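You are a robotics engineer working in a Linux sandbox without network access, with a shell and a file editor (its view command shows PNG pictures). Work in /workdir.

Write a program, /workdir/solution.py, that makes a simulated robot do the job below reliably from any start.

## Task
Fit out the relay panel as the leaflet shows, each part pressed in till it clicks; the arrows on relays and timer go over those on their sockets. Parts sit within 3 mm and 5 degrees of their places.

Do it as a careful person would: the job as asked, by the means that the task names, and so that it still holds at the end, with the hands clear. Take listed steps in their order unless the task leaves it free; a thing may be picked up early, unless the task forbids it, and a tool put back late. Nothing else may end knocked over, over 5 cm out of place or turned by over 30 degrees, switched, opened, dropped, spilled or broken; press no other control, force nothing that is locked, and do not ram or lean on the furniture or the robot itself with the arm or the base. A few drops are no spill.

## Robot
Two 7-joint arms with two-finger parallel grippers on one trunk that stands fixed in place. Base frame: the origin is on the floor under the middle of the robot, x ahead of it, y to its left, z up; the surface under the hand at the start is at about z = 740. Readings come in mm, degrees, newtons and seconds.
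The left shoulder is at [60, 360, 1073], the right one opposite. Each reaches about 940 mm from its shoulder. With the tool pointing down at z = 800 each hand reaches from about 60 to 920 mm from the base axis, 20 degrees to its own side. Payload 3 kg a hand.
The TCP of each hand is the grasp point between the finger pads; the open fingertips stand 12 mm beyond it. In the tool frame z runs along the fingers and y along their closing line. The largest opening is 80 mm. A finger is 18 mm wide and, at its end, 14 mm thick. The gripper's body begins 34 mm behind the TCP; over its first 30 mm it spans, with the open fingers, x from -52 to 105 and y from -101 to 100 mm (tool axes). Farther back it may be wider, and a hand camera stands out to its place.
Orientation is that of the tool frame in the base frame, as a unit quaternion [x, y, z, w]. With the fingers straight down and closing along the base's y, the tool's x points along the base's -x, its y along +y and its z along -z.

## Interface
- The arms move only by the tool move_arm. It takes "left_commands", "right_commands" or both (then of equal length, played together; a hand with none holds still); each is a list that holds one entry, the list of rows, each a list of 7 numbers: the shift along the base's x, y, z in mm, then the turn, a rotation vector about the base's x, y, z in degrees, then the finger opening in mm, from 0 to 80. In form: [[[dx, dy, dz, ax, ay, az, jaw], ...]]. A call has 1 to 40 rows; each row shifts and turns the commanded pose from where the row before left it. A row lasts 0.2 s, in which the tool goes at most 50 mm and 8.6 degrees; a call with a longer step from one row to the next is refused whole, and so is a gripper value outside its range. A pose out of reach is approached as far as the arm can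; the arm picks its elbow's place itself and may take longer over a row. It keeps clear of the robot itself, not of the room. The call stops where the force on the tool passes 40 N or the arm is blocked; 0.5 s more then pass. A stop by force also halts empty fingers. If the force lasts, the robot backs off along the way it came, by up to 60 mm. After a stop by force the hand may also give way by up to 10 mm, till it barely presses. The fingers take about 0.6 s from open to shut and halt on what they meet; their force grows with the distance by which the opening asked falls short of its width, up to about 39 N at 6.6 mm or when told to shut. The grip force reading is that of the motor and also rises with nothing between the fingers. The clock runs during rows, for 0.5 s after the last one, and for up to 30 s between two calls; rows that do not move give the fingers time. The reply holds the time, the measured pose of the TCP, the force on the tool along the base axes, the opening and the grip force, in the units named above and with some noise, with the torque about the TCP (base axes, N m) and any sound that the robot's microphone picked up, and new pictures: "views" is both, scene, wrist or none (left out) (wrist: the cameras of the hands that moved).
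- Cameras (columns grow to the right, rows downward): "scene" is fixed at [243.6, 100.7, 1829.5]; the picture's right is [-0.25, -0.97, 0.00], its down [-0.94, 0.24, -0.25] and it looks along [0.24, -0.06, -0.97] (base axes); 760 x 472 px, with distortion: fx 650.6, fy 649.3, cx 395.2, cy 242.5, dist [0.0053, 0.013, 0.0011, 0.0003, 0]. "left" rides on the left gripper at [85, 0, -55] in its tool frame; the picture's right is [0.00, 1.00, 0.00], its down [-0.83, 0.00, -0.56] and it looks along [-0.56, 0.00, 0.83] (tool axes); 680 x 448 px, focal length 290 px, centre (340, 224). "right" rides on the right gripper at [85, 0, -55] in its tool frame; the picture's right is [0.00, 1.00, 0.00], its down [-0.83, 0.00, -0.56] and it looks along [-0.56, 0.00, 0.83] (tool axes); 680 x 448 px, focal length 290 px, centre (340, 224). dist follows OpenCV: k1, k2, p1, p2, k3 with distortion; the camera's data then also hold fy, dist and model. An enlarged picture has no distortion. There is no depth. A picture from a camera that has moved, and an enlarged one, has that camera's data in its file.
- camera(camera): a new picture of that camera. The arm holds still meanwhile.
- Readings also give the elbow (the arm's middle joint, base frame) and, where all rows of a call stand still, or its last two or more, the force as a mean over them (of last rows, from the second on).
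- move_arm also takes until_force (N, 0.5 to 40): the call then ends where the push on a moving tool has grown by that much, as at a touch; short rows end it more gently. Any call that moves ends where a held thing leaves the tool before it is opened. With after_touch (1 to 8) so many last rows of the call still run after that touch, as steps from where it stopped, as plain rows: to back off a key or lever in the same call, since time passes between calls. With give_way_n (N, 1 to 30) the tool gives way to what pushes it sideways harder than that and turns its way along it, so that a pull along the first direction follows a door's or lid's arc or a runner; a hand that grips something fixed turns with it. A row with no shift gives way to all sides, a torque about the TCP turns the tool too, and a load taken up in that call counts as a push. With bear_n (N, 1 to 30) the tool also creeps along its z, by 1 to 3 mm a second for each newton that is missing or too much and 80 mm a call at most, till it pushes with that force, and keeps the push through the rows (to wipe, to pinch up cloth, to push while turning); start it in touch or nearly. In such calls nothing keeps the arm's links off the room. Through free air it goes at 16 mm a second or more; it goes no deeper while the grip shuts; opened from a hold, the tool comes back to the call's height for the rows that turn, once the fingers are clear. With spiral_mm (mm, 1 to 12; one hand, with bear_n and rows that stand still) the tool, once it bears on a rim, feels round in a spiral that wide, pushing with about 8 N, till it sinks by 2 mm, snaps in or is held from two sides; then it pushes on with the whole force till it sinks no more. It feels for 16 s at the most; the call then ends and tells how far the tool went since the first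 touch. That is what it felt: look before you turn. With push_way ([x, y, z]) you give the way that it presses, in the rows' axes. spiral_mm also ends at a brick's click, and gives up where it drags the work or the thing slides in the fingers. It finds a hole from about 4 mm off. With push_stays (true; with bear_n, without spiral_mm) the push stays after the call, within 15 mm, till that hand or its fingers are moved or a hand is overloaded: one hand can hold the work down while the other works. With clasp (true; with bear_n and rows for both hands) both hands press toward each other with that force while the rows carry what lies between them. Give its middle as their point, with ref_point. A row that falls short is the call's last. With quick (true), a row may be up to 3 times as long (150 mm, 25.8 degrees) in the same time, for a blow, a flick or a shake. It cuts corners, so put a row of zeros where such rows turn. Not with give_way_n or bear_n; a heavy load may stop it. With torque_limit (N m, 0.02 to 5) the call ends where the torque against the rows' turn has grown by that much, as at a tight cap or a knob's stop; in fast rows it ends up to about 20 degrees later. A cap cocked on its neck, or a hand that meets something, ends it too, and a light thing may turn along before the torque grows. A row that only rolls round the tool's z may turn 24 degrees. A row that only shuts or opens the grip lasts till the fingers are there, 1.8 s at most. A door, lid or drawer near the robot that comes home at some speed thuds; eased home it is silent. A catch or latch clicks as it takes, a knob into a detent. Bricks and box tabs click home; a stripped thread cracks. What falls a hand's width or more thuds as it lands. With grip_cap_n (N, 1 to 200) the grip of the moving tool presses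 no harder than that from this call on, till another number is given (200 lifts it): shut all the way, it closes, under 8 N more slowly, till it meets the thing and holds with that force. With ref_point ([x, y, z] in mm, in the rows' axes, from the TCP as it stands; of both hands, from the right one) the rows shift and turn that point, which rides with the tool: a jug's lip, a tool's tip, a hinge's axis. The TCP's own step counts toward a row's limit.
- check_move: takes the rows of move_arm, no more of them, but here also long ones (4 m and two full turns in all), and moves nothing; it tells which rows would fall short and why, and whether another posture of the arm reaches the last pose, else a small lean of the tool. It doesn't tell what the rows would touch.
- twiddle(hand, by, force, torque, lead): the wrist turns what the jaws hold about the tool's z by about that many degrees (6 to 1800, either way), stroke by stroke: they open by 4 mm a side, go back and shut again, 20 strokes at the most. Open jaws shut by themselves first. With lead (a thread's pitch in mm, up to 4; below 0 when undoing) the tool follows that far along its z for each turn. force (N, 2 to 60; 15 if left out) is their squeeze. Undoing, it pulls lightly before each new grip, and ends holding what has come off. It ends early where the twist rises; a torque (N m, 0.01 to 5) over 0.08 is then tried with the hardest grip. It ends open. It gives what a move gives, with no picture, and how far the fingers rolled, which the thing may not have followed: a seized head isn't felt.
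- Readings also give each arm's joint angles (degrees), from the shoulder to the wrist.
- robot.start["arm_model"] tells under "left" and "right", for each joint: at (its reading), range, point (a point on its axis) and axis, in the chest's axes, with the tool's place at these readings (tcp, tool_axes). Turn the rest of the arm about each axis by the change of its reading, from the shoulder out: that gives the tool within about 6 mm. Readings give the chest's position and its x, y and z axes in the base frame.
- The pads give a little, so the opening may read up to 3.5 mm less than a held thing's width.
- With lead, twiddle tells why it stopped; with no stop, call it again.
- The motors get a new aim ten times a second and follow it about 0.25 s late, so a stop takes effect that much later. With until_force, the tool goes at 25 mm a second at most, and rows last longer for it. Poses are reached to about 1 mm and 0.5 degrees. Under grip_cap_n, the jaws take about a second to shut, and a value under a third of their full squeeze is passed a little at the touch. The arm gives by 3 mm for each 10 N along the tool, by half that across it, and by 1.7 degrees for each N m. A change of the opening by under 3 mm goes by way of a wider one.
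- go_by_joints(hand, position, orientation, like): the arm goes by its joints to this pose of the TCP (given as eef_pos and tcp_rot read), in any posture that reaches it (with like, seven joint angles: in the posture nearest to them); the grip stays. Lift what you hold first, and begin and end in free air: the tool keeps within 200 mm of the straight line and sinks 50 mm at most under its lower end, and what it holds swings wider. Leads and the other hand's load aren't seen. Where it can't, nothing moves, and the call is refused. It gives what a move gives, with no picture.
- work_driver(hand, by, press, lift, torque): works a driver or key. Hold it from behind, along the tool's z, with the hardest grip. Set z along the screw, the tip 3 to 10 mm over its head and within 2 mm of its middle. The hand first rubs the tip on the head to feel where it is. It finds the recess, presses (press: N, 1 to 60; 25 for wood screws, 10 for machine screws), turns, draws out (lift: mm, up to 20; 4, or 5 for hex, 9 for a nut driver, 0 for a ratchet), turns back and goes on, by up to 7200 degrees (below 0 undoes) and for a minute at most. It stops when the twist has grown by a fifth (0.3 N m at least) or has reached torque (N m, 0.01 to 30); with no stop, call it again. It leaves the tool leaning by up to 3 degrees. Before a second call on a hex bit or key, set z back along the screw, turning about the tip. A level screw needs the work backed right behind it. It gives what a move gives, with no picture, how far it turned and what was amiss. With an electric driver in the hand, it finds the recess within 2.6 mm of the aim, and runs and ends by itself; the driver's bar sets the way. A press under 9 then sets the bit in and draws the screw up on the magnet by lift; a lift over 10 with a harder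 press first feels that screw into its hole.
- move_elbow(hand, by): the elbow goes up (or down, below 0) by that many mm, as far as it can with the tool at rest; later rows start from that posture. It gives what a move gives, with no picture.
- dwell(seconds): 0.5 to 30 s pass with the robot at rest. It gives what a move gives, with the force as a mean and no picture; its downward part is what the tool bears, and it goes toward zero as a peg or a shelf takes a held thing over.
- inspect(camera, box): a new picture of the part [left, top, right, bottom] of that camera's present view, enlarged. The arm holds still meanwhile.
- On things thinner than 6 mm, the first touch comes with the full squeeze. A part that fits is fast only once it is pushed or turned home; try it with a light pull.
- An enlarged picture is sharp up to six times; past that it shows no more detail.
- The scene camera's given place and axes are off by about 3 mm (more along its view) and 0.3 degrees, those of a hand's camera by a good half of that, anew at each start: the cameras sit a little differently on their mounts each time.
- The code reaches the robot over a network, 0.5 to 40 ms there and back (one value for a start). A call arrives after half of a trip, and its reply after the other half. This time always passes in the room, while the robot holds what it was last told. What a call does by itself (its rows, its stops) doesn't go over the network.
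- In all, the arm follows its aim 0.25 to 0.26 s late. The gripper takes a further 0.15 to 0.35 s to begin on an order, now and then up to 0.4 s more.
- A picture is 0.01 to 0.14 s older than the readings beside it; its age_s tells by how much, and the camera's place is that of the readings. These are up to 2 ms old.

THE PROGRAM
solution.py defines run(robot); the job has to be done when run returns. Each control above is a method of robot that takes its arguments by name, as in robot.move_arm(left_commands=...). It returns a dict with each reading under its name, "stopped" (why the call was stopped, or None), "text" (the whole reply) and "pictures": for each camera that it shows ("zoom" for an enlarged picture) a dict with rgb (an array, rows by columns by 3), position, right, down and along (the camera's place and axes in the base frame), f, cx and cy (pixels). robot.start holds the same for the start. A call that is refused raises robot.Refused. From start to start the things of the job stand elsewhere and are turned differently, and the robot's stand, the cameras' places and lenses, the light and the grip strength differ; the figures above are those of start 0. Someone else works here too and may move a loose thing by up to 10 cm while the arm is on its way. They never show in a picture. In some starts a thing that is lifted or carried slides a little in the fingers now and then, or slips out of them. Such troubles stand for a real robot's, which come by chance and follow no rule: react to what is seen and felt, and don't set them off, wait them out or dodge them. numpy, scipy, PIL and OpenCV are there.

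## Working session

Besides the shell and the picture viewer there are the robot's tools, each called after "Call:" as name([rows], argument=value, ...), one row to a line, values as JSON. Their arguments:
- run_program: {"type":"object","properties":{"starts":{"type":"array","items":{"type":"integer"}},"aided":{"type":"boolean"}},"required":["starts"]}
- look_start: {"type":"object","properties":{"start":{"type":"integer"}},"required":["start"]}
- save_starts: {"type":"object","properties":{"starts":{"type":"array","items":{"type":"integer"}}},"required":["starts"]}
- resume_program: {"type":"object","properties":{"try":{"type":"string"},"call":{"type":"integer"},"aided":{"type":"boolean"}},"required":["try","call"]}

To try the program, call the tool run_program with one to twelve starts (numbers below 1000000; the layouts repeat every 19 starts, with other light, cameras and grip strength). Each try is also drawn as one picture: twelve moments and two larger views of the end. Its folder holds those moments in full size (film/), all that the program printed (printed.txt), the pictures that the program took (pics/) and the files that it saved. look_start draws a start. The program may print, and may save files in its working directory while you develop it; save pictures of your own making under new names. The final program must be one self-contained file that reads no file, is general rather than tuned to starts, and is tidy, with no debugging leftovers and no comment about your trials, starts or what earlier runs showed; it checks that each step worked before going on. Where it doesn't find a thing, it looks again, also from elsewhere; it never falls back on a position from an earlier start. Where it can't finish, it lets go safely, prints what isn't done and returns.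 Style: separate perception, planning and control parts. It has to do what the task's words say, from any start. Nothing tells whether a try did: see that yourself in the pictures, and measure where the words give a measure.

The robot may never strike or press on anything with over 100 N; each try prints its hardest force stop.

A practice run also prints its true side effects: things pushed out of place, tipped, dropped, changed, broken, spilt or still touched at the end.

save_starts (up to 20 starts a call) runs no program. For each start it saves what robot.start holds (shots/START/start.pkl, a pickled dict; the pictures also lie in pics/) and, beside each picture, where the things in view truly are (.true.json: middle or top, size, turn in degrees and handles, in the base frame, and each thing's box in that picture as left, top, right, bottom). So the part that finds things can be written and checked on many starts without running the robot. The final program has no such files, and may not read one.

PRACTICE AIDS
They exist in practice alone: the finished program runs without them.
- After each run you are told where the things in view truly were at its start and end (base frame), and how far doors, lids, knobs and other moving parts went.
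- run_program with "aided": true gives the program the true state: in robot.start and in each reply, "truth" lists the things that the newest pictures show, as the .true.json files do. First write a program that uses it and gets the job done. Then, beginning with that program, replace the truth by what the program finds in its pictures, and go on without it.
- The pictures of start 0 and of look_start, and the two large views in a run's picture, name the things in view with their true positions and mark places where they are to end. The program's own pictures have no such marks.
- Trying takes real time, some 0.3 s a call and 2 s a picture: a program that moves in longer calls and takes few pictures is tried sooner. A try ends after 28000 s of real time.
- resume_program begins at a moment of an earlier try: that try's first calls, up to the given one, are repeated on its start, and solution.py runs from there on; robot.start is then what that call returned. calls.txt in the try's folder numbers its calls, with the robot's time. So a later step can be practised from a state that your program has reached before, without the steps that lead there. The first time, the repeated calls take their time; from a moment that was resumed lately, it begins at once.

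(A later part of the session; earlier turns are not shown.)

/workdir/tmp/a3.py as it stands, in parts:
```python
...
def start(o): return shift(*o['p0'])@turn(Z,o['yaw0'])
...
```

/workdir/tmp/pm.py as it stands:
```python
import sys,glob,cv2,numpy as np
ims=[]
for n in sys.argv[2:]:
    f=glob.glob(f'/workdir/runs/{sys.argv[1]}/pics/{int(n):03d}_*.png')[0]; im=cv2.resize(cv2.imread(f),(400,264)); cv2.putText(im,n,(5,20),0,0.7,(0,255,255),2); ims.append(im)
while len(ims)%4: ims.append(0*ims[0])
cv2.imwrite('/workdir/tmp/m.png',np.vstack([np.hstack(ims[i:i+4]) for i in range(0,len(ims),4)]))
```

```bash
cd /workdir && wc -l src/p*.py && grep -n -E "^(def|class) |^    def " src/p*.py | cut -c1-120
```

```text
    17 src/p0_head.py
    80 src/p1_geometry.py
   160 src/p2a_shapes.py
   243 src/p2b_things.py
   129 src/p3a_view.py
   156 src/p3b_search.py
   120 src/p3c_edges.py
   106 src/p3d_find.py
   138 src/p3e_world.py
   132 src/p4a_reach.py
   129 src/p4b_room.py
   219 src/p4c_moves.py
    51 src/p4d_choice.py
   158 src/p5_control.py
   425 src/p6_job.py
  2263 total
src/p0_head.py:16:class Trouble(Exception):
src/p1_geometry.py:8:def shift(x=0.0, y=0.0, z=0.0):
src/p1_geometry.py:14:def turn(axis, degrees=1.0):
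src/p1_geometry.py:21:def inverse(pose):
src/p1_geometry.py:25:def carry(pose, points):
src/p1_geometry.py:29:def unit(vectors):
src/p1_geometry.py:33:def dot(a, b):
src/p1_geometry.py:37:def angle_between(a, b):
src/p1_geometry.py:41:def wrap(degrees):
src/p1_geometry.py:45:def heading(vector):
src/p1_geometry.py:49:def step_between(a, b):
src/p1_geometry.py:55:def stepped(pose, step):
src/p1_geometry.py:62:def gap_between(a, b):
src/p1_geometry.py:68:def placed(pose, position):
src/p1_geometry.py:72:def levelled(pose):
src/p1_geometry.py:79:def grid(*ranges):
src/p2a_shapes.py:8:def paint(scores, other=-0.4):
src/p2a_shapes.py:14:def rectangle(half_x, half_y, radius=0.0):
src/p2a_shapes.py:23:def circle(radius, sides=24):
src/p2a_shapes.py:28:def keyed(half_x, half_y, chamfer):
src/p2a_shapes.py:34:class Prism:
src/p2a_shapes.py:37:    def __init__(self, outline, heights, frame=np.eye(4), colour=None):
src/p2a_shapes.py:57:    def holds(self, points, margin=0.0):
src/p2a_shapes.py:60:    def patches(self, spacing):
src/p2a_shapes.py:82:def block(x, y, z, colour=None):
src/p2a_shapes.py:87:def centred(half_x, half_y, z, x=0.0, y=0.0, colour=None):
src/p2a_shapes.py:91:def mark(outline, frame, colour=None):
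src/p2a_shapes.py:95:class Coat:
src/p2a_shapes.py:98:    def __init__(self, prisms, spacing):
src/p2a_shapes.py:114:class Shape:
src/p2a_shapes.py:117:    def __init__(self, prisms, spacing):
src/p2a_shapes.py:132:    def seen_from(self, eye):
src/p2a_shapes.py:142:def passage(solid, origins, directions):
src/p2a_shapes.py:150:def hidden(solids, points, eye):
src/p2b_things.py:28:class Hold:
src/p2b_things.py:39:class Kind:
src/p2b_things.py:55:    def __post_init__(self):
src/p2b_things.py:64:    def height_at_rest(self, pose):
src/p2b_things.py:68:    def tipped(self):
src/p2b_things.py:75:class Thing:
src/p2b_things.py:80:    def position(self):
src/p2b_things.py:83:    def top_at(self, places):
src/p2b_things.py:96:def arrow(z):
src/p2b_things.py:100:def make_fuse():
src/p2b_things.py:111:def make_cover():
src/p2b_things.py:123:def make_plug_in(name, colour, foot, top, extras):
src/p2b_things.py:137:def make_plug(name, colour, poles):
src/p2b_things.py:164:class Slot:
src/p2b_things.py:183:def make_panel():
src/p2b_things.py:211:def make_board(name, holders):
src/p2b_things.py:230:def finger_blocks(opening, closed=None):
src/p3a_view.py:18:def hue_chart():
src/p3a_view.py:31:def mat_tone(pictures):
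src/p3a_view.py:41:def colour_labels(rgb, tone):
src/p3a_view.py:55:def sample(image, u, v):
src/p3a_view.py:61:def screened(points, eye, things):
src/p3a_view.py:70:class View:
src/p3a_view.py:73:    def __init__(self, picture, opening, tone, mount=np.eye(4)):
src/p3a_view.py:91:    def eye(self):
src/p3a_view.py:94:    def project(self, points):
src/p3a_view.py:100:    def on_table(self, pixels):
src/p3a_view.py:105:    def contains(self, pixels, border=0.0):
src/p3a_view.py:108:    def look_up(self, image, pixels):
src/p3a_view.py:112:    def silhouette(self, solid, pose, margin):
src/p3a_view.py:126:    def blocked(self, points, things):
src/p3b_search.py:5:class Plan:
src/p3b_search.py:10:    def __init__(self, cell):
src/p3b_search.py:14:    def index(self, points):
src/p3b_search.py:18:    def place(self, index):
src/p3b_search.py:21:    def filled(self, outline):
src/p3b_search.py:25:    def spread(self, view, image, height):
src/p3b_search.py:37:def table_outline(views):
src/p3b_search.py:50:class Evidence:
src/p3b_search.py:53:    def __init__(self, kind, views, known, table=None):
src/p3b_search.py:66:    def explain(self, thing):
src/p3b_search.py:78:    def seed(self, tried):
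src/p3b_search.py:100:    def weigh(self, poses):
src/p3b_search.py:121:    def shows(self, pose):
src/p3b_search.py:125:    def agreement(self, pose):
src/p3b_search.py:130:    def climb(self, poses, spread, rounds=12, tries=12):
src/p3b_search.py:146:    def search(self, seed, rest):
src/p3c_edges.py:5:class EdgeMatch:
src/p3c_edges.py:10:    def __init__(self, view, shape, pose, reach, others=()):
src/p3c_edges.py:26:    def search(self, half, edge):
src/p3c_edges.py:44:    def displacement(self, pose):
src/p3c_edges.py:48:    def pull(self, displacement, width):
src/p3c_edges.py:57:def align(matches, arrange, stiffness, widths, slack=None):
src/p3c_edges.py:81:def edge_support(matches, pose, width=0.4):
src/p3c_edges.py:91:def fit_edges(views, shape, pose, reach=3.0, freedom=FREE, others=(), stiffness=0.02):
src/p3c_edges.py:106:def fit_mount(views, shape, pose, others=()):
src/p3d_find.py:6:class Sighting:
src/p3d_find.py:12:    def convincing(self):
src/p3d_find.py:17:    def borne_out(self):
src/p3d_find.py:22:def tidied(kind, pose):
src/p3d_find.py:29:def plausibility(thing, known):
src/p3d_find.py:39:def refine(evidence, pose, reach=3.0, freedom=None):
src/p3d_find.py:51:def examine(evidence, seed, restarts=0):
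src/p3d_find.py:53:    def favoured(poses, within):
src/p3d_find.py:57:    def merit(sighting):
src/p3d_find.py:60:    def or_lookalike(sighting):
src/p3d_find.py:65:    def jolted(pose):
src/p3d_find.py:69:    def tumbled(pose):
src/p3d_find.py:90:def find(kinds, count, views, known, table):
src/p3e_world.py:10:class World:
src/p3e_world.py:13:    def __init__(self):
src/p3e_world.py:19:    def panel(self):
src/p3e_world.py:22:    def apart_from(self, *some):
src/p3e_world.py:25:    def loose(self):
src/p3e_world.py:28:    def screens(self):
src/p3e_world.py:32:    def lacking(self, kinds):
src/p3e_world.py:37:    def complete(self):
src/p3e_world.py:40:    def evidence(self, thing, views):
src/p3e_world.py:43:    def set_pose(self, thing, pose):
src/p3e_world.py:49:    def update(self, views, inventory=INVENTORY):
src/p3e_world.py:73:    def refit_panel(self, views, *in_front):
src/p3e_world.py:81:    def refit_boards(self, views, place):
src/p3e_world.py:89:    def seat_for(self, pose, slot):
src/p3e_world.py:94:    def in_slot(self, pose, slot, height=2.0):
src/p3e_world.py:99:    def seat(self, part, slot):
src/p3e_world.py:102:    def disturbed(self, view, place):
src/p3e_world.py:113:def fit_in_hand(view, kind, pose, others):
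src/p3e_world.py:115:    def attempt(start, reach=3.0, ways=4):
src/p3e_world.py:119:    def merit(sighting):
src/p3e_world.py:123:    def best_of(starts, *earlier):
src/p4a_reach.py:14:def tool_pose(position, yaw=0.0, tilt=0.0):
src/p4a_reach.py:19:def raised(pose, height):
src/p4a_reach.py:23:def backed(tools, distance):
src/p4a_reach.py:31:class Posture:
src/p4a_reach.py:40:class Reach:
src/p4a_reach.py:43:    def __init__(self, side, chest):
src/p4a_reach.py:49:    def posture(self, tool):
src/p4a_reach.py:69:    def joints(self, tool, elbow):
src/p4a_reach.py:77:    def margin(self, tool):
src/p4a_reach.py:86:    def ease(self, places):
src/p4a_reach.py:93:    def yaw_and_lean(self, tool):
src/p4a_reach.py:102:    def course(self, start, end):
src/p4a_reach.py:113:    def line(self, start, end, slowness=1.0):
src/p4a_reach.py:119:    def stages(self, start, end):
src/p4a_reach.py:126:    def upright(self, tool):
src/p4a_reach.py:130:    def path(self, corners):
src/p4b_room.py:5:def outside_points(solids, spacing):
src/p4b_room.py:13:def finger_points(opening, closed=None):
src/p4b_room.py:22:class Terrain:
src/p4b_room.py:27:    def __init__(self, things, table):
src/p4b_room.py:40:    def room(self, poses, points, margin):
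src/p4b_room.py:53:    def level_ground(self):
src/p4b_room.py:65:def ramp(reach, terrain, start, above, ahead, points):
src/p4b_room.py:79:def route(reach, terrain, start, goal, opening, load=np.zeros((0, 3))):
src/p4b_room.py:107:def viewpoints(reach, terrain, screens, target, wishes):
src/p4b_room.py:109:    def candidates(wish):
src/p4c_moves.py:10:def grasps_of(kind):
src/p4c_moves.py:26:def pinches_of(part, terrain):
src/p4c_moves.py:48:def stance_costs(terrain, reaches, tools, widths, steepest, give=0.0):
src/p4c_moves.py:77:def wariness(tools, mishaps):
src/p4c_moves.py:89:class Move:
src/p4c_moves.py:104:class MovePlanner:
src/p4c_moves.py:107:    def __init__(self, part, others, world, reaches, held=None, pinch=False):
src/p4c_moves.py:126:    def stances(self, poses, useful=None, steepest=60.0, give=8.0):
src/p4c_moves.py:141:    def seatings(self, seats):
src/p4c_moves.py:146:    def moves(self, goals, costs, gaps, slot=None):
src/p4c_moves.py:154:    def free_spots(self, near, count, takers, avoid):
src/p4c_moves.py:170:    def resting_places(self, rests, spots, near):
src/p4c_moves.py:181:    def onto(self, place, slot=None):
src/p4c_moves.py:186:    def toward(self, slot, panel, detours):
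src/p4c_moves.py:209:    def aside(self, avoid):
src/p4d_choice.py:5:def moves_toward(slot, parts, things, world, reaches, put_downs=(0, 1, 2)):
src/p4d_choice.py:17:def next_moves(slot, world, reaches):
src/p4d_choice.py:48:def on_seat(part, kind, seat):
src/p5_control.py:10:class Arm:
src/p5_control.py:13:    def __init__(self, robot, side):
src/p5_control.py:22:    def pose(self):
src/p5_control.py:28:    def width(self):
src/p5_control.py:32:    def force(self):
src/p5_control.py:36:    def clicked(self):
src/p5_control.py:41:    def hitch(self):
src/p5_control.py:45:    def near(self, goal, distance, angle=180):
src/p5_control.py:48:    def commands(self, steps):
src/p5_control.py:51:    def steps_through(self, poses):
src/p5_control.py:54:    def send(self, steps, **options):
src/p5_control.py:65:    def can_follow(self, corners):
src/p5_control.py:75:    def square_up(self):
src/p5_control.py:89:    def glide(self, goal):
src/p5_control.py:101:    def follow(self, corners):
src/p5_control.py:114:    def creep(self, goal, pace, force):
src/p5_control.py:127:    def feel_in(self, force):
src/p5_control.py:132:    def relax(self):
src/p5_control.py:137:    def set_jaw(self, opening):
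src/p5_control.py:143:    def picture(self, target=None, span=None):
src/p5_control.py:157:    def view(self, target=None, span=None):
src/p6_job.py:14:class Job:
src/p6_job.py:17:    def __init__(self, robot):
src/p6_job.py:28:    def terrain(self):
src/p6_job.py:31:    def way_to(self, goal):
src/p6_job.py:36:    def go(self, goal):
src/p6_job.py:39:    def can_go(self, goal):
src/p6_job.py:45:    def park(self):
src/p6_job.py:49:    def use(self, side):
src/p6_job.py:54:    def use_nearer_arm(self, place):
src/p6_job.py:61:    def look(self, target, wishes, span=None, subject=None):
src/p6_job.py:74:    def survey(self, stops):
src/p6_job.py:93:    def settle_doubts(self):
src/p6_job.py:102:    def find_everything(self):
src/p6_job.py:109:    def look_round(self, place):
src/p6_job.py:116:    def calibrate(self):
src/p6_job.py:128:    def study(self, part):
src/p6_job.py:148:    def feasible(self, move):
src/p6_job.py:162:    def first_feasible(self, moves):
src/p6_job.py:166:    def choose(self, slot):
src/p6_job.py:183:    def choose_for_held(self, slot):
src/p6_job.py:200:    def check_hold(self):
src/p6_job.py:205:    def pick(self, move):
src/p6_job.py:230:    def lift(self):
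src/p6_job.py:240:    def measure(self):
src/p6_job.py:254:    def line_up(self, slot):
src/p6_job.py:264:    def let_go(self):
src/p6_job.py:276:    def put_down(self):
src/p6_job.py:286:    def press_in(self):
src/p6_job.py:305:    def confirm(self, part, slot):
src/p6_job.py:315:    def deliver(self, slot):
src/p6_job.py:329:    def lay_aside(self):
src/p6_job.py:342:    def empty_hand(self):
src/p6_job.py:361:    def prepare(self):
src/p6_job.py:374:    def advance(self, slot):
src/p6_job.py:387:    def fill(self, slot):
src/p6_job.py:406:    def do(self):
src/p6_job.py:411:    def finish(self):
src/p6_job.py:417:def run(robot):
```

```bash
cd /workdir && cat src/p6_job.py
```

```text
# ======================================================================================
# The job
# ======================================================================================

# Where a hand stops to look over its half of the table: x, y outward, and its yaw outward.
SURVEYS = [[(400, 340, 0), (400, 115, 0), (620, 115, 0), (620, 340, 0)],
           [(480, 400, 30), (330, 200, -20), (520, 30, -40), (700, 230, 20)]]
HOVER = 42.0
EMPTY = 5.0  # shut fingers that are no farther apart hold nothing
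TRIES_PER_SLOT = 20
REPEATS = 6  # of one and the same trouble


class Job:
    """Brings the parts to their slots, one hand at a time."""

    def __init__(self, robot):
        self.arms = {side: Arm(robot, side) for side in ("left", "right")}
        self.reaches = {side: arm.reach for side, arm in self.arms.items()}
        self.arm = self.arms["left"]  # the one at work
        self.world = World()
        self.held = None  # the move whose part is in its hand
        self.studied = set()  # the parts seen from close by since anything moved them
        self.scene_of_work = None  # where things may have changed last

    # ---------------------------------------------------------------- getting about

    def terrain(self):
        return Terrain(self.world.things, self.world.table)

    def way_to(self, goal):
        arm, held = self.arm, self.held
        load = carry(inverse(held.grasp), held.part.kind.skin) if held else np.zeros((0, 3))
        return route(arm.reach, self.terrain(), arm.aim, goal, arm.jaw, load)

    def go(self, goal):
        self.arm.follow(self.way_to(goal))

    def can_go(self, goal):
        try:
            return self.arm.can_follow(self.way_to(goal))
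        except Trouble:
            return False

    def park(self):
        if not self.arm.near(self.arm.rest, 20):
            self.go(self.arm.rest)

    def use(self, side):
        if side != self.arm.side:
            self.park()
            self.arm = self.arms[side]

    def use_nearer_arm(self, place):
        ease = {side: reach.ease(place[None] + 150 * Z)[0] for side, reach in self.reaches.items()}
        if ease[self.arm.side] < 0:
            self.use(max(ease, key=ease.get))

    # ---------------------------------------------------------------- looking

    def look(self, target, wishes, span=None, subject=None):
        """Views of a place, taken by the hand at work from the wished directions."""
        if not self.held:
            self.arm.set_jaw(OPEN)
        screens = [thing for thing in self.world.things
                   if thing.kind is LEAFLET or (subject and thing is not subject and not thing.kind.flat)]
        views = []
        for tool in viewpoints(self.arm.reach, self.terrain(), screens, target, wishes):
            if self.can_go(tool):
                self.go(tool)
                views.append(self.arm.view(target, span))
        return views

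    def survey(self, stops):
        """Both hands look over the whole table from high up."""
        self.park()
        views = []
        for arm in self.arms.values():
            arm.set_jaw(OPEN)
            pictures, outward = [], -arm.reach.sign
            for x, y, yaw in stops:
                arm.follow([tool_pose([x, outward * y, 1050], outward * yaw, 12)])
                pictures.append(arm.picture())
            arm.follow([arm.rest])
            arm.tone = mat_tone(pictures) if arm.tone is None else arm.tone
            views += [View(picture, OPEN, arm.tone, arm.mount) for picture in pictures]
        if self.world.table is None:
            self.world.table = table_outline(views)
            self.reaches["right"].wall = self.world.table[:, 1].min()
        self.world.update(views)
        self.studied.clear()

    def settle_doubts(self):
        """Looks from close by at what might be a part that is lacking."""
        doubts, self.world.doubts = self.world.doubts, []
        for part in doubts:
            if self.world.lacking([part.kind]):
                self.world.things.append(part)
                self.use_nearer_arm(part.position)
                self.study(part)

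    def find_everything(self):
        self.settle_doubts()
        for stops in SURVEYS:
            if not self.world.complete():
                self.survey(stops)
                self.settle_doubts()

    def look_round(self, place):
        """Finds the things anew, first round a place and then, if need be, all over the table."""
        self.use_nearer_arm(place)
        self.world.update(self.look(np.r_[place[:2], TABLE + 20], WIDE_VIEWS))
        self.studied.clear()
        self.find_everything()

    def calibrate(self):
        """Finds from views of the panel how the working hand's camera sits on its mount."""
        for _ in range(3):
            panel = self.world.panel
            self.scene_of_work = panel.position
            views = self.look(panel.position + 19 * Z, MOUNT_VIEWS, 220)
            mount, pose, support = fit_mount(views, PANEL.shape, panel.pose, self.world.screens())
            if support > 0.5:
                self.arm.mount = mount
                return self.world.set_pose(panel, pose)
            self.survey(SURVEYS[0])

    def study(self, part):
        """Looks at a part from close by to find just how it lies; forgets it if it is not there."""
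        self.scene_of_work = part.position
        views, sighting = [], Sighting(part, 0.0, 0.0)
        for wishes in (CLOSE_VIEWS, OTHER_VIEWS):
            views += self.look(part.position, wishes, 2.4 * part.kind.radius + 45, part)
            if len(views) > 1:
                sighting = examine(self.world.evidence(part, views), part.position, 120)
                part.pose = sighting.thing.pose
                if sighting.edges > 0.74 or sighting.colours < -0.15:
                    break
        if not sighting.borne_out or sighting.edges < 0.55:
            self.world.things.remove(part)
            return False
        self.world.refit_boards(views, part.position)
        self.studied.add(part)
        return True

    # ---------------------------------------------------------------- choosing

    def feasible(self, move):
        """Whether there is a free way for a move, and the arm can follow it."""
        self.use(move.side)
        arm, goal = self.arm, move.goal @ move.grasp
        terrain = Terrain(self.world.apart_from(move.part), self.world.table)
        start = arm.aim if self.held else move.part.pose @ move.grasp
        load = carry(inverse(move.grasp), move.part.kind.skin)
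        try:
            corners = [] if self.held else self.way_to(backed(start, HOVER)) + [start]
            corners += route(arm.reach, terrain, start, raised(goal, HOVER), move.width, load) + [goal]
        except Trouble:
            return False
        return arm.can_follow(corners)

    def first_feasible(self, moves):
        ordered = sorted(moves, key=lambda move: move.cost - 1.0 * (move.side == self.arm.side))
        return next((move for move in ordered[:6] + ordered[6::8] if self.feasible(move)), None)

    def choose(self, slot):
        """The next move for a slot, once the part to be moved has been seen from close by."""
        while True:
            move = self.first_feasible(next_moves(slot, self.world, self.reaches))
            if move and move.part in self.studied:
                return move
            unseen = [part for part in self.world.loose() if part.kind is slot.kind and part not in self.studied]
            if not any(part.kind is slot.kind for part in self.world.loose()):
                raise Trouble(f"no {slot.kind.name} is found")
            if not move and not unseen:
                raise Trouble(f"no way is seen to bring the {slot.kind.name}")
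            if not move:
                self.use_nearer_arm(unseen[0].position)
            part = move.part if move else unseen[0]
            if not self.study(part):
                raise Trouble(f"the {part.kind.name} is not where it was")

    def choose_for_held(self, slot):
        """The best move for the part in the hand as it sits there now."""
        held, world = self.held, self.world
        planner = MovePlanner(held.part, world.things, world, self.reaches, held)
        goal = world.seat_for(held.goal, held.slot) if held.slot else held.goal
        options = [lambda: planner.onto(goal, held.slot)] if slot else []
        if slot and slot.kind is held.part.kind:
            options += [functools.partial(planner.toward, slot, world.panel, detours) for detours in range(3)]
        options.append(lambda: planner.aside([world.panel.position]))
        for option in options:
            move = self.first_feasible(option())
            if move:
                return move
        raise Trouble(f"no place is seen for the {held.part.kind.name}")

    # ---------------------------------------------------------------- handling

    def check_hold(self):
        width = self.arm.width
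        if not (width > EMPTY if self.held.pinch else abs(width - self.held.width) < 4.5):
            raise Trouble(f"the {self.held.part.kind.name} is not in the fingers")

    def pick(self, move):
        arm, part, world = self.arm, move.part, self.world
        self.scene_of_work = part.position
        world.mishaps.append(part.pose @ move.grasp)  # unless the pick works out
        arm.set_jaw(move.width + 2 * move.gap)
        self.go(backed(part.pose @ move.grasp, HOVER))
        view = arm.view()
        sighting = refine(world.evidence(part, [view]), part.pose, freedom=ON_TABLE)
        tool = sighting.thing.pose @ move.grasp
        if not sighting.borne_out or world.disturbed(view, part.position):
            raise Trouble("things do not lie as they did")
        self.studied.discard(part)
        for height, pace in [(HOVER - 5, 3), (15, 4), (0, 2)]:
            if not arm.creep(backed(tool, height), pace, 5.0):
                break
        if not arm.near(tool, 3):
            raise Trouble(f"the fingers met something above the {part.kind.name}")
        arm.set_jaw(0.0)
        move.grasp = move.grasp @ shift(*carry(inverse(tool), arm.pose[:3, 3]) * [1, 0, 1])
        self.held = move
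        world.things.remove(part)
        self.check_hold()
        self.lift()
        world.mishaps.pop()

    def lift(self):
        """Draws the held part up a little, and leaves it alone if it is fast."""
        arm, kind = self.arm, self.held.part.kind
        arm.relax()
        came_up = arm.creep(raised(arm.aim, 22), 3.0, 20.0)
        self.check_hold()
        if not came_up:
            self.let_go()
            raise Trouble(f"the {kind.name} does not come up")

    def measure(self):
        """Finds how the part sits in the hand and, over a slot, where the panel is."""
        arm, held = self.arm, self.held
        self.check_hold()
        kind, middle = held.part.kind, (arm.pose @ inverse(held.grasp))[:3, 3]
        views = [arm.view(middle - 10 * Z, 2 * kind.radius + 40)] + ([arm.view()] if held.slot else [])
        sighting = fit_in_hand(views[0], kind, views[0].tool @ inverse(held.grasp), self.world.screens())
        as_expected = sighting.borne_out and np.linalg.norm(sighting.thing.position - middle) < 6
        if not as_expected and sighting.edges < 0.8:
            raise Trouble(f"the {kind.name} is not seen in the fingers")
        held.part.pose, held.grasp = sighting.thing.pose, inverse(sighting.thing.pose) @ views[0].tool
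        if held.slot and not self.world.refit_panel(views, held.part):
            self.world.update(self.look(self.world.panel.position, WIDE_VIEWS), SCENERY)

    def line_up(self, slot):
        """Carries the held part over its goal, and corrects the plan by what is seen there."""
        for _ in range(5):
            self.go(raised(self.held.goal @ self.held.grasp, HOVER))
            self.measure()
            self.held = self.choose_for_held(slot)
            if self.arm.near(raised(self.held.goal @ self.held.grasp, HOVER), 8, 6):
                return
        raise Trouble(f"the {self.held.part.kind.name} does not come into line")

    def let_go(self):
        """Opens the hand just enough and lifts it off the part."""
        arm, held = self.arm, self.held
        self.scene_of_work = arm.pose[:3, 3]
        arm.relax()
        held.part.pose = tidied(held.part.kind, arm.pose @ inverse(held.grasp))
        arm.set_jaw(max(held.width, arm.width) + 2 * held.release)
        self.held = None
        self.world.things.append(held.part)
        if not arm.creep(raised(arm.aim, HOVER), 4.0, 6.0):
            raise Trouble("the fingers caught on something")

    def put_down(self):
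        arm, tool = self.arm, self.held.goal @ self.held.grasp
        if arm.creep(raised(tool, HOVER - 5), 3.0, 4.0) and arm.creep(raised(tool, 4), 4.0, 4.0):
            if arm.creep(raised(tool, -3), 0.6, 2.5):
                arm.creep(raised(tool, -25), 1.0, 2.5)
        self.check_hold()
        if arm.pose[2, 3] > tool[2, 3] + 9:
            raise Trouble("something lies in the way")
        self.let_go()

    def press_in(self):
        """Presses the held part into its seat, feeling round if it stalls; tells whether it clicked."""
        arm, held = self.arm, self.held
        above = held.part.kind.entry + 3.5
        tool = held.goal @ held.grasp
        if not (arm.creep(raised(tool, HOVER - 5), 3.0, 4.0) and arm.creep(raised(tool, above + 3), 4.0, 4.0)):
            return False
        self.measure()
        tool = self.world.seat_for(held.goal, held.slot) @ held.grasp
        if not (arm.near(raised(tool, above), 6, 6) and arm.creep(raised(tool, above), 1.0, 4.0)):
            return False
        for force in (16.0, 24.0):
            way = arm.aim[2, 3] - tool[2, 3] + 0.3 * force + 1.5
            arm.creep(raised(arm.aim, -way), 0.8, max(force - arm.force[2], 2.0))
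            if arm.clicked:
                return True
        arm.feel_in(30.0)
        return arm.clicked

    def confirm(self, part, slot):
        """Checks by eye that a part is home."""
        world = self.world
        views = [self.arm.view(part.position, 2 * part.kind.radius + 60)]
        glance = refine(world.evidence(part, views), world.seat_for(part.pose, slot), 4.0, UP_OR_DOWN)
        at_a_glance = glance.borne_out and world.in_slot(glance.thing.pose, slot)
        if not (at_a_glance or self.study(part) and world.in_slot(part.pose, slot)):
            raise Trouble(f"the {part.kind.name} is not home")
        world.seat(part, slot)

    def deliver(self, slot):
        """Takes the held part to its slot, or to a place on the way there."""
        for _ in range(3):
            self.line_up(slot)
            if not self.held.slot:
                return self.put_down()
            part = self.held.part
            if self.press_in():
                self.let_go()
                return self.confirm(part, slot)
            self.check_hold()
            self.lift()
        raise Trouble(f"the {self.held.part.kind.name} does not click in")

    def lay_aside(self):
        """Puts the held part on a free place or, failing that, down where it is."""
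        arm = self.arm
        try:
            self.held.slot = None
            self.held = self.choose_for_held(None)
            self.go(raised(self.held.goal @ self.held.grasp, HOVER))
            self.put_down()
        except Trouble:
            if self.held and arm.width > EMPTY:
                arm.creep(raised(arm.aim, TABLE - arm.aim[2, 3]), 2.0, 3.0)
                self.let_go()

    def empty_hand(self):
        """Gets rid of a part that is still in the hand, and lifts the hand clear."""
        arm = self.arm
        arm.send([STILL] * 3)
        if self.held and arm.width > EMPTY:
            arm.relax()
            if arm.creep(raised(arm.aim, 12), 1.0, 5.0):
                self.lay_aside()
            else:
                self.let_go()
        if self.held:
            print(f"The {self.held.part.kind.name} is out of the fingers.")
            self.held, self.scene_of_work = None, arm.pose[:3, 3]
            arm.set_jaw(arm.width + 8)  # a thin wall between the pads reads as nothing
        if arm.pose[2, 3] < TABLE + 130:
            arm.creep(raised(arm.aim, TABLE + 130 - arm.aim[2, 3]), 5.0, 10.0)

    # ---------------------------------------------------------------- the whole

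    def prepare(self):
        for arm in self.arms.values():
            arm.follow([raised(arm.aim, max(1040 - arm.aim[2, 3], 1)), arm.rest])
        for stops in SURVEYS:
            if any(self.world.lacking(kinds) for kinds, _ in SCENERY):
                self.survey(stops)
        if self.world.lacking([PANEL]):
            raise Trouble("the panel is not found")
        for side in reversed(self.arms):
            self.use(side)
            self.calibrate()
        self.find_everything()

    def advance(self, slot):
        """Makes one move toward filling a slot."""
        move = self.choose(slot)
        if move.part.kind is slot.kind and self.world.in_slot(move.part.pose, slot, 0.8):
            self.world.seat(move.part, slot)
        else:
            self.pick(move)
            if move.pinch:
                self.lay_aside()
                self.look_round(self.scene_of_work)
            else:
                self.deliver(slot)

    def fill(self, slot):
        upset, troubles = False, []
        for _ in range(TRIES_PER_SLOT):
            try:
                if upset:
                    self.empty_hand()
                    self.look_round(self.scene_of_work)
                upset = False
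                self.advance(slot)
            except (Trouble, ValueError, self.arm.robot.Refused) as trouble:
                print(f"{slot.name}: {trouble}")
                upset = True
                troubles.append(str(trouble))
                if troubles.count(troubles[-1]) > REPEATS:
                    break
            if slot in self.world.seated:
                return print(f"{slot.name}: home")
        raise Trouble(f"the {slot.name} could not be fitted")

    def do(self):
        self.prepare()
        for slot in SLOTS:
            self.fill(slot)

    def finish(self):
        if self.world.table is not None:
            self.empty_hand()
            self.park()


def run(robot):
    job = Job(robot)
    for stage in (job.do, job.finish):
        try:
            stage()
        except Exception as trouble:  # whatever it is, the hands are still to let go and to withdraw
            print(f"Given up: {trouble}")
    undone = [slot.name for slot in SLOTS if slot not in job.world.seated]
    print("Not done: " + ", ".join(undone) if undone else "All parts are home.")
```

```bash
cd /workdir && cat src/p5_control.py src/p4b_room.py; python3 tmp/pm.py 032_start218 545 549 552 561 576 580 583 587
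```

```text
# ======================================================================================
# Control
# ======================================================================================

STILL = np.zeros(6)
MOST_ROWS = 40
PICTURE_SIZE, FOCAL = np.array([680, 448]), 290.0


class Arm:
    """One arm with its gripper and its camera."""

    def __init__(self, robot, side):
        self.robot, self.side, self.readings = robot, side, robot.start
        self.reach = Reach(side, robot.start["chest position"])
        self.rest = tool_pose([400, -400 * self.reach.sign, 1300])  # out of the other arm's way
        self.aim, self.jaw = self.pose, OPEN  # what the arm was last told
        self.tone, self.mount = None, np.eye(4)
        self.camera_offsets = []  # between where the readings and the pictures have the camera

    @property
    def pose(self):
        pose = shift(*self.readings[f"{self.side}_eef_pos"])
        pose[:3, :3] = Rotation.from_quat(self.readings[f"{self.side}_tcp_rot"]).as_matrix()
        return pose

    @property
    def width(self):
        return self.readings[f"{self.side}_width"]

    @property
    def force(self):
        return np.array(self.readings[f"{self.side}_wrist_force"])

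    @property
    def clicked(self):
        heard = [line for line in self.readings["text"].splitlines() if line.startswith("heard")]
        return any("snap" in line or "click" in line for line in heard)

    @property
    def hitch(self):
        """Why the last call was stopped."""
        return "the part left the fingers" if "left the tool" in self.readings["stopped"] else "the hand met something"

    def near(self, goal, distance, angle=180):
        return np.all(np.less(gap_between(self.pose, goal), (distance, angle)))

    def commands(self, steps):
        return {f"{self.side}_commands": [[[*map(float, step), float(self.jaw)] for step in steps]]}

    def steps_through(self, poses):
        return [step_between(a, b) for a, b in zip([self.aim] + poses, poses)]

    def send(self, steps, **options):
        """Plays rows; tells whether all of them ran."""
        for first in range(0, len(steps), MOST_ROWS):
            rows = steps[first:first + MOST_ROWS]
            self.readings = self.robot.move_arm(**self.commands(rows), **options)
            self.aim = functools.reduce(stepped, rows, self.aim)
            if self.readings["stopped"]:
                self.aim = self.pose
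                return False
        return True

    def can_follow(self, corners):
        """Asks the robot whether the arm reaches every pose on the way through these corners."""
        poses = self.reach.path([self.aim] + corners)
        poses = poses[::-int(np.ceil(len(poses) / MOST_ROWS))][::-1]
        try:
            reply = self.robot.check_move(**self.commands(self.steps_through(poses)))
        except self.robot.Refused:
            return False
        return "fall short" not in reply["text"]

    def square_up(self):
        """Brings the elbow back over the line from the shoulder to the wrist if it has strayed."""
        joints = self.readings[f"{self.side}_joint angles"]
        if abs(joints[2]) < 15:
            return
        joints = self.reach.joints(self.aim, joints[3])
        with contextlib.suppress(self.robot.Refused):
            self.readings = self.robot.go_by_joints(
                hand=self.side, position=self.aim[:3, 3].tolist(), like=[float(angle) for angle in joints],
                orientation=Rotation.from_matrix(self.aim[:3, :3]).as_quat().tolist())
            if self.readings["stopped"]:
                self.aim = self.pose
                raise Trouble(f"{self.hitch} on the way")

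    def glide(self, goal):
        """Goes straight to a pose: briskly with empty fingers, gently with a part in them."""
        for _ in range(2):
            poses = self.reach.line(self.aim, goal, 1.0 if self.jaw else 2.0)
            if not self.send(self.steps_through(poses)):
                raise Trouble(f"{self.hitch} on the way")
            if self.near(goal, 4, 2):
                return
            self.aim = self.pose
        if not self.near(goal, 12, 6):
            raise Trouble("the arm fell short")

    def follow(self, corners):
        """Goes through free air from corner to corner, feeling its way where it goes straight down."""
        for corner in corners:
            step = step_between(self.aim, corner)
            if np.abs(step[[0, 1, 3, 4, 5]]).max() > 3:
                for stop in self.reach.stages(self.aim, corner):
                    self.square_up()
                    self.glide(stop)
            elif step[2] > 0:
                self.glide(corner)
            elif not self.creep(corner, 5.0, 6.0):
                raise Trouble(f"{self.hitch} on the way down")

    def creep(self, goal, pace, force):
        """Goes toward a pose at this many mm a row till the force grows; tells whether it got there.

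        In free air, where the hand ends up corrects the notion of its aim, a little each time.
        """
        step = step_between(self.aim, goal)
        count = int(np.ceil(max(np.linalg.norm(step[:3]) / pace, np.linalg.norm(step[3:]) / 3, 1)))
        arrived = self.send([step / count] * count, until_force=float(force))
        if np.linalg.norm(self.force) < 2.5:
            miss = step_between(self.aim, self.pose)
            self.aim = stepped(self.aim, miss * (0.3 if np.linalg.norm(miss) < 2.5 else 1.0))
        return arrived

    def feel_in(self, force):
        """Feels round on a rim till the held part sinks in, and presses it down."""
        self.send([STILL] * 3, bear_n=float(force), spiral_mm=3.0, push_way=[0.0, 0.0, -1.0])
        self.aim = self.pose

    def relax(self):
        """Takes the strain out of the arm."""
        if np.linalg.norm(self.force) > 2.5:
            self.send([step_between(self.aim, self.pose)])

    def set_jaw(self, opening):
        opening = min(opening, OPEN)
        if opening != self.jaw:
            self.jaw = opening
            self.send([STILL] * 3)

    def picture(self, target=None, span=None):
        """A picture of the hand camera; with a span, enlarged to about that many mm round the target."""
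        camera = self.pose @ HAND_CAMERA
        if span is None:
            picture = self.robot.camera(camera=self.side)["pictures"][self.side]
        else:
            x, y, depth = carry(inverse(camera), target)
            half = PICTURE_SIZE / 2 * np.clip(FOCAL * span / depth / PICTURE_SIZE[1], 1 / 6, 1)
            middle = np.clip(PICTURE_SIZE / 2 + FOCAL * np.array([x, y]) / depth, half, PICTURE_SIZE - half)
            box = np.r_[middle - half, middle + half].tolist()
            picture = self.robot.inspect(camera=self.side, box=box)["pictures"]["zoom"]
        self.camera_offsets.append(camera[:3, 3] - picture["position"])
        return {**picture, "position": picture["position"] + np.mean(self.camera_offsets, axis=0)}

    def view(self, target=None, span=None):
        return View(self.picture(target, span), self.width, self.tone, self.mount)
# ======================================================================================
# Planning: free room, routes and places to look from
# ======================================================================================

def outside_points(solids, spacing):
    """Points on the edges and faces of some solids, without those buried among them."""
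    points = np.concatenate([Shape(solids, 0.7 * spacing).points]
                            + [np.r_[solid.corners, solid.patches(spacing)[0]] for solid in solids])
    return points[~np.any([solid.holds(points, -0.5) for solid in solids], axis=0)]


@functools.lru_cache(maxsize=None)
def finger_points(opening, closed=None):
    return outside_points(finger_blocks(opening, closed), 5.0)


BODY_POINTS = outside_points(GRIPPER_BODY, 15.0)
OPEN = 80.0
TRAVEL_LEVEL = TABLE + 72  # above any part that may have been moved into the way


class Terrain:
    """The heights of the things on the table and of what stands round it."""

    PLAN = Plan(1.5)

    def __init__(self, things, table):
        plan, self.table, self.grown = self.PLAN, table, {}
        self.heights = np.full(plan.shape, TABLE, np.float32)
        for thing in things:
            corners = carry(thing.pose, thing.kind.corners)
            rows, columns = (np.arange(k.min(), k.max() + 1) for k in plan.index(corners))
            cells = grid(rows, columns)
            where = tuple(cells.T)
            self.heights[where] = np.maximum(self.heights[where], thing.top_at(plan.place(cells)))
        (_, right), (far, left) = plan.index(table.min(axis=0) - 12), plan.index(table.max(axis=0) + 12)
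        self.heights[:, left:] = TABLE + 120
        self.heights[:, :right] = self.heights[far:] = np.inf

    def room(self, poses, points, margin):
        """For each pose, how high the lowest of its points is over what lies within the margin."""
        if margin not in self.grown:
            size = 2 * round(margin / self.PLAN.cell) + 1
            self.grown[margin] = cv2.dilate(self.heights, cv2.getStructuringElement(cv2.MORPH_ELLIPSE, (size, size)))
        poses, result = np.asarray(poses, np.float32).reshape(-1, 4, 4), [np.zeros(0)]
        points = points.T.astype(np.float32)
        for first in range(0, len(poses), 200):
            some = poses[first:first + 200]
            world = np.moveaxis(some[:, :3, :3] @ points + some[:, :3, 3:], 1, 2)
            result.append(np.min(world[..., 2] - self.grown[margin][self.PLAN.index(world)], axis=1))
        return np.concatenate(result)

    def level_ground(self):
        """Places on the table and its boards, the free level room round each and the way to the edge."""
        heights, kernel = self.heights[::2, ::2], np.ones((3, 3), np.uint8)
        plan = Plan(2 * self.PLAN.cell)
        level = (heights < TABLE + 12) & (cv2.erode(heights, kernel) > cv2.dilate(heights, kernel) - 1)
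        free, inland = (plan.cell * cv2.distanceTransform(area, cv2.DIST_L2, 5)
                        for area in (level.astype(np.uint8), plan.filled(self.table)))
        cells = 3 * np.argwhere((level & (inland > 55))[::3, ::3])
        where = tuple(cells.T)
        return np.c_[plan.place(cells), heights[where]], free[where], inland[where]


def ramp(reach, terrain, start, above, ahead, points):
    """Corners by which a load moves off low, where it has not far to fall, and climbs as it goes."""
    at, _ = reach.course(above, ahead)
    run = np.linalg.norm((ahead - above)[:2, 3])
    for rise, length in itertools.product((0, 15, 30), (150, 100, 50)):
        if run > 1.6 * length and start[2, 3] + rise < above[2, 3] - 10:
            low = raised(start, rise)
            corners = [low, at(length / run)]
            rows = np.array([low] + reach.line(*corners, 4.0))
            if terrain.room(rows, points, 9).min() > 8 and reach.margin(rows).min() > min(0, reach.margin(start) - 3):
                return corners
    return [above]


def route(reach, terrain, start, goal, opening, load=np.zeros((0, 3))):
    """Corners of a way up, across and down on which the hand and its load (points) stay clear."""
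    points = np.r_[BODY_POINTS, finger_points(round(opening)), load]
    middle = tool_pose([520, 0.6 * reach.shoulder[1], 0], heading([460, -0.4 * reach.shoulder[1]]))
    upright = [reach.upright(start), reach.upright(goal)]
    halfway = [placed(pose, (start[:3, 3] + goal[:3, 3]) / 2) for pose in upright]
    for detour in ([], upright, halfway, [middle]):
        for level in np.arange(TRAVEL_LEVEL, 1140, 15):
            across = [raised(pose, max(level - carry(pose, points)[:, 2].min(), 0))
                      for pose in [start] + detour + [goal]]
            rows = np.array(across[:1] + reach.path(across))
            if (reach.margin(rows).min() > min(-9, reach.margin(start) - 9)
                    and terrain.room(rows, points, 18).min() > 18):
                climb = ramp(reach, terrain, start, *across[:2], points) if len(load) else across[:1]
                corners = [start] + climb + across[1:] + [goal]
                return [b for a, b in zip(corners, corners[1:]) if sum(gap_between(a, b)) > 0.01] or [goal]
    raise Trouble("no free way for the hand")


# A wish for a view: the hand's yaw from the arm's line and its tilt, then how far the camera is
# behind, beside and above what it looks at.
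CLOSE_VIEWS = [(0, 0, 90, 110, 200), (0, 0, 90, -110, 200), (0, 0, 40, 0, 200)]
OTHER_VIEWS = [(-70, 0, 110, 0, 190), (0, 25, -10, 0, 200), (100, 0, 110, 0, 190)]
WIDE_VIEWS = [(0, 15, 70, 130, 300), (0, 15, 70, -130, 300), (0, 25, -50, 0, 300), (0, 5, 190, 0, 300)]
MOUNT_VIEWS = [(-70, 0, 125, 70, 220), (0, 25, 15, -100, 210), (0, -12, 195, 100, 230), (80, 0, 105, -70, 190),
               (140, 0, 125, 0, 220)]


def viewpoints(reach, terrain, screens, target, wishes):
    """Tool poses, as near to the wishes as can be, from which the camera sees the target."""
    def candidates(wish):
        for yaw, tilt, back, side, up in wish + changes:
            yaw = bearing + reach.sign * yaw
            eye = carry(shift(*target) @ turn(Z, yaw), [-back, side, up])
            tool = tool_pose([0, 0, 0], yaw, tilt)
            tool = shift(*(eye - carry(tool, HAND_CAMERA[:3, 3]))) @ tool
            x, y, depth = carry(inverse(tool @ HAND_CAMERA), target)
            if (abs(x) < 0.65 * depth and -0.55 * depth < y < 0.12 * depth and reach.margin(tool) > 4
                    and all(np.linalg.norm(eye - carry(other, HAND_CAMERA[:3, 3])) > 50 for other in chosen)
                    and terrain.room(tool, points, 18)[0] > 22):
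                yield tool, eye

    changes = np.random.default_rng(0).normal(size=(240, 5)) * [35, 10, 70, 70, 40]
    changes *= np.linspace(0, 1.5, len(changes))[:, None]
    changes[:, 4] = np.abs(changes[:, 4])
    bearing = heading(target - reach.shoulder)
    points, chosen = np.r_[BODY_POINTS, finger_points(OPEN)], []
    for wish in wishes:
        clear = (tool for tool, eye in candidates(wish) if not screened(target[None] + 5 * Z, eye, screens)[0])
        chosen += itertools.islice(itertools.chain(clear, (tool for tool, _ in candidates(wish))), 1)
    return chosen
```

View /workdir/tmp/m.png

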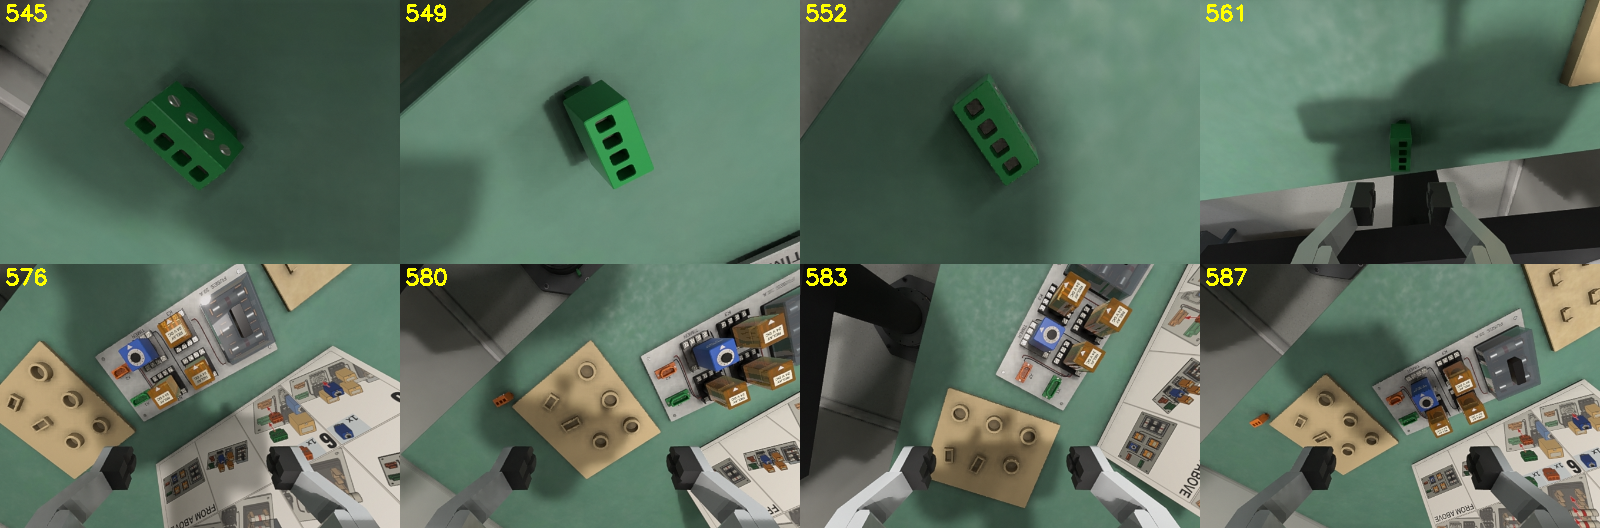

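```bash
cd /workdir && for n in 561 576 580 583 587; do cat runs/032_start218/pics/${n}_left.json; echo; done
cat > solution.py <<'EOF'
def run(robot):
    print(robot.start["text"][:900])
    for cam in ("scene", "left"):
        r = robot.camera(camera=cam)
        print(cam, r.get("time"), [(t.get("name"), t.get("middle")) for t in r.get("truth", []) if "green" in str(t)] if isinstance(r.get("truth"), list) else str(r.get("truth"))[:600])
    raise SystemExit("probe only")
EOF
```

```text
{"position": [519.0, -35.2, 863.8], "right": [-0.1808, -0.9836, 0.0017], "down": [-0.8136, 0.1505, 0.5615], "along": [-0.5526, 0.1001, -0.8274], "f": 290.1, "cx": 340.0, "cy": 224.0, "age_s": 0.03}
{"position": [627.4, 81.1, 1059.7], "right": [0.6218, 0.7832, 0.0006], "down": [0.7396, -0.5874, 0.3285], "along": [0.2577, -0.2037, -0.9445], "f": 290.1, "cx": 340.0, "cy": 224.0, "age_s": 0.047}
{"position": [465.2, -125.2, 1059.6], "right": [0.6153, 0.7883, 0.0038], "down": [0.7442, -0.5825, 0.3269], "along": [0.2599, -0.1983, -0.9451], "f": 290.1, "cx": 340.0, "cy": 224.0, "age_s": 0.031}
{"position": [540.1, -67.3, 1071.2], "right": [0.9445, 0.3288, -0.0034], "down": [0.3239, -0.9287, 0.1805], "along": [0.0562, -0.1716, -0.9836], "f": 290.1, "cx": 340.0, "cy": 224.0, "age_s": 0.033}
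{"position": [451.6, 53.0, 1059.6], "right": [0.6175, 0.7866, -0.0027], "down": [0.6862, -0.5369, 0.4908], "along": [0.3845, -0.3049, -0.8712], "f": 290.1, "cx": 340.0, "cy": 224.0, "age_s": 0.017}
```

Call:
resume_program(try="032_start218", call=518, aided=true)

```text
start 218: the program crashed; ended at 748 s after 2 calls; force stops 0; side effects: none; picture: runs/033_start218/film.png
truly, at the start (base frame, mm): relay panel middle [632.0, 44.0, 759.0], turned -99.0 degrees; cartridge fuse middle [504.0, 72.0, 747.0], turned -94.0 degrees; cartridge fuse middle [508.0, 399.0, 757.0], turned -102.0 degrees; cartridge fuse middle [687.0, 314.0, 757.0], turned 95.0 degrees; fuse cover middle [600.0, 441.0, 773.0], turned 37.0 degrees; amber relay middle [591.0, -261.0, 774.0], turned 177.0 degrees; amber relay middle [581.0, -328.0, 781.0], turned 152.0 degrees; amber relay middle [493.0, -299.0, 781.0], turned 108.0 degrees; blue timer middle [727.0, -227.0, 774.0], turned -141.0 degrees; green terminal plug middle [436.0, -20.0, 754.0], turned 169.0 degrees; orange terminal plug middle [440.0, -334.0, 755.0], turned -103.0 degrees; relay board middle [574.0, -240.0, 752.0], turned -90.0 degrees; fuse board middle [574.0, 320.0, 750.0], turned -90.0 degrees
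truly, at the end (base frame, mm): relay panel middle [632.0, 43.0, 759.0], turned -99.0 degrees; cartridge fuse middle [680.0, 133.0, 773.0], turned -99.0 degrees; cartridge fuse middle [647.0, 138.0, 773.0], turned -99.0 degrees; cartridge fuse middle [614.0, 143.0, 773.0], turned 81.0 degrees; fuse cover middle [647.0, 138.0, 779.0], turned 81.0 degrees; amber relay middle [600.0, 59.0, 787.0], turned -99.0 degrees; amber relay middle [667.0, 48.0, 787.0], turned -99.0 degrees; amber relay middle [657.0, -15.0, 787.0], turned -99.0 degrees; blue timer middle [590.0, -5.0, 789.0], turned -99.0 degrees; orange terminal plug middle [440.0, -334.0, 755.0], turned -103.0 degrees; relay board middle [574.0, -240.0, 752.0], turned -90.0 degrees; relay panel leaflet middle [876.0, 42.0, 873.0], turned -91.0 degrees; fuse board middle [574.0, 320.0, 750.0], turned -90.0 degrees
time: 747.4
left_eef_pos: [601.7, -65.3, 839.3]
left_tcp_rot: [0.853, 0.522, -0.001, -0.003]
left_wrist_force: [-0.1, 0.1, -0.2]
left_ft_torque: [0.06, 0.0, 0.02]
left_width: 0.0
left_gripper_force: 16.8
left_joint angles: [41.7, 41.2, -4.1, 93.2, 3.7, 46.1, -81.0]
left_elbow: [265.2, 186.2, 1256.6]
right_eef_pos: [400.9, -401.0, 1299.4]
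right_tcp_rot: [-0.001, 1.0, 0.001, -0.001]
right_wrist_force: [-0.3, -0.6, 0.0]
right_ft_torque: [0.0, 0.0, 0.0]
right_width: 49.7
right_gripper_force: 0.1
right_joint angles: [13.1, -36.7, -12.6, 118.3, -7.4, 97.7, 1.8]
right_elbow: [-55.2, -404.7, 1374.5]
left joints allow a turn about the tool's z of: [150.0, -220.0]
chest position: [0.4, -0.1, 1072.7]
chest axes: [[1.0, 0.0, -0.0002], [0.0, 1.0, 0.0001], [0.0002, -0.0001, 1.0]]
heard: thud
stopped in row 11 (left hand): the held thing left the tool; the commanded pose is now the measured one
scene None [('green terminal plug', None)]
left None [('green terminal plug', None)]
probe only
```

```bash
cd /workdir && ls runs/033_start218/pics | tail; grep -h -i -A8 green runs/033_start218/pics/*true* 2>/dev/null | head -30
cat > solution.py <<'EOF'
def run(robot):
    print([l for l in robot.start["text"].splitlines() if l.startswith(("left_e", "left_t", "left_w", "left_g", "heard", "stop", "time"))])
    for cam in ("scene", "left"):
        r = robot.camera(camera=cam)
        print(cam, [t for t in r.get("truth", []) if "green" in str(t)])
    robot.inspect(camera="left", box=[220, 180, 460, 340])
    raise SystemExit("probe only")
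EOF
```

```text
570_scene.json
570_scene.png
571_left.json
571_left.png
```

Call:
resume_program(try="032_start218", call=517, aided=true)

```text
start 218: the program crashed; ended at 745 s after 3 calls; force stops 0; side effects: rp green is still touched; picture: runs/034_start218/film.png
truly, at the start (base frame, mm): relay panel middle [632.0, 44.0, 759.0], turned -99.0 degrees; cartridge fuse middle [504.0, 72.0, 747.0], turned -94.0 degrees; cartridge fuse middle [508.0, 399.0, 757.0], turned -102.0 degrees; cartridge fuse middle [687.0, 314.0, 757.0], turned 95.0 degrees; fuse cover middle [600.0, 441.0, 773.0], turned 37.0 degrees; amber relay middle [591.0, -261.0, 774.0], turned 177.0 degrees; amber relay middle [581.0, -328.0, 781.0], turned 152.0 degrees; amber relay middle [493.0, -299.0, 781.0], turned 108.0 degrees; blue timer middle [727.0, -227.0, 774.0], turned -141.0 degrees; green terminal plug middle [436.0, -20.0, 754.0], turned 169.0 degrees; orange terminal plug middle [440.0, -334.0, 755.0], turned -103.0 degrees; relay board middle [574.0, -240.0, 752.0], turned -90.0 degrees; fuse board middle [574.0, 320.0, 750.0], turned -90.0 degrees
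truly, at the end (base frame, mm): relay panel middle [632.0, 43.0, 759.0], turned -99.0 degrees; cartridge fuse middle [680.0, 133.0, 773.0], turned -99.0 degrees; cartridge fuse middle [647.0, 138.0, 773.0], turned -99.0 degrees; cartridge fuse middle [614.0, 143.0, 773.0], turned 81.0 degrees; fuse cover middle [647.0, 138.0, 779.0], turned 81.0 degrees; amber relay middle [600.0, 59.0, 787.0], turned -99.0 degrees; amber relay middle [667.0, 48.0, 787.0], turned -99.0 degrees; amber relay middle [657.0, -15.0, 787.0], turned -99.0 degrees; blue timer middle [590.0, -5.0, 789.0], turned -99.0 degrees; green terminal plug middle [532.0, -45.0, 827.0], turned -148.0 degrees; orange terminal plug middle [440.0, -334.0, 755.0], turned -103.0 degrees; relay board middle [574.0, -240.0, 752.0], turned -90.0 degrees; relay panel leaflet middle [876.0, 42.0, 873.0], turned -91.0 degrees; fuse board middle [574.0, 320.0, 750.0], turned -90.0 degrees
['time: 744.7', 'left_eef_pos: [532.2, -45.0, 838.6]', 'left_tcp_rot: [0.963, 0.271, -0.002, -0.002]', 'left_wrist_force: [-0.2, 0.2, -0.2]', 'left_width: 14.0', 'left_gripper_force: 22.1', 'left_elbow: [239.2, 210.2, 1300.6]']
scene [{'name': 'green terminal plug', 'centre': [532.0, -45.0, 827.0], 'size': [32.0, 15.0, 29.0], 'yaw': -148.0, 'tilt': 1, 'foot_top_z': [812.0, 841.0]}]
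left [{'name': 'green terminal plug', 'centre': [532.0, -45.0, 827.0], 'size': [32.0, 15.0, 29.0], 'yaw': -148.0, 'tilt': 1, 'foot_top_z': [812.0, 841.0]}]
probe only
```

```bash
cd /workdir && cp tmp/final_v2.py solution.py && ls runs/034_start218/pics && python3 - <<'EOF'
import cv2,glob,numpy as np
fs=sorted(glob.glob('runs/034_start218/pics/*.png'))+sorted(glob.glob('runs/033_start218/pics/*.png'))
ims=[]
for f in fs:
    im=cv2.resize(cv2.imread(f),(640,420)); cv2.putText(im,f[5:8]+' '+f.split('/')[-1],(5,20),0,0.7,(0,255,255),2); ims.append(im)
while len(ims)%3: ims.append(0*ims[0])
cv2.imwrite('tmp/m.png',np.vstack([np.hstack(ims[i:i+3]) for i in range(0,len(ims),3)]))
EOF
```

```text
569_scene.json
569_scene.png
570_left.json
570_left.png
571_zoom.json
571_zoom.png
```

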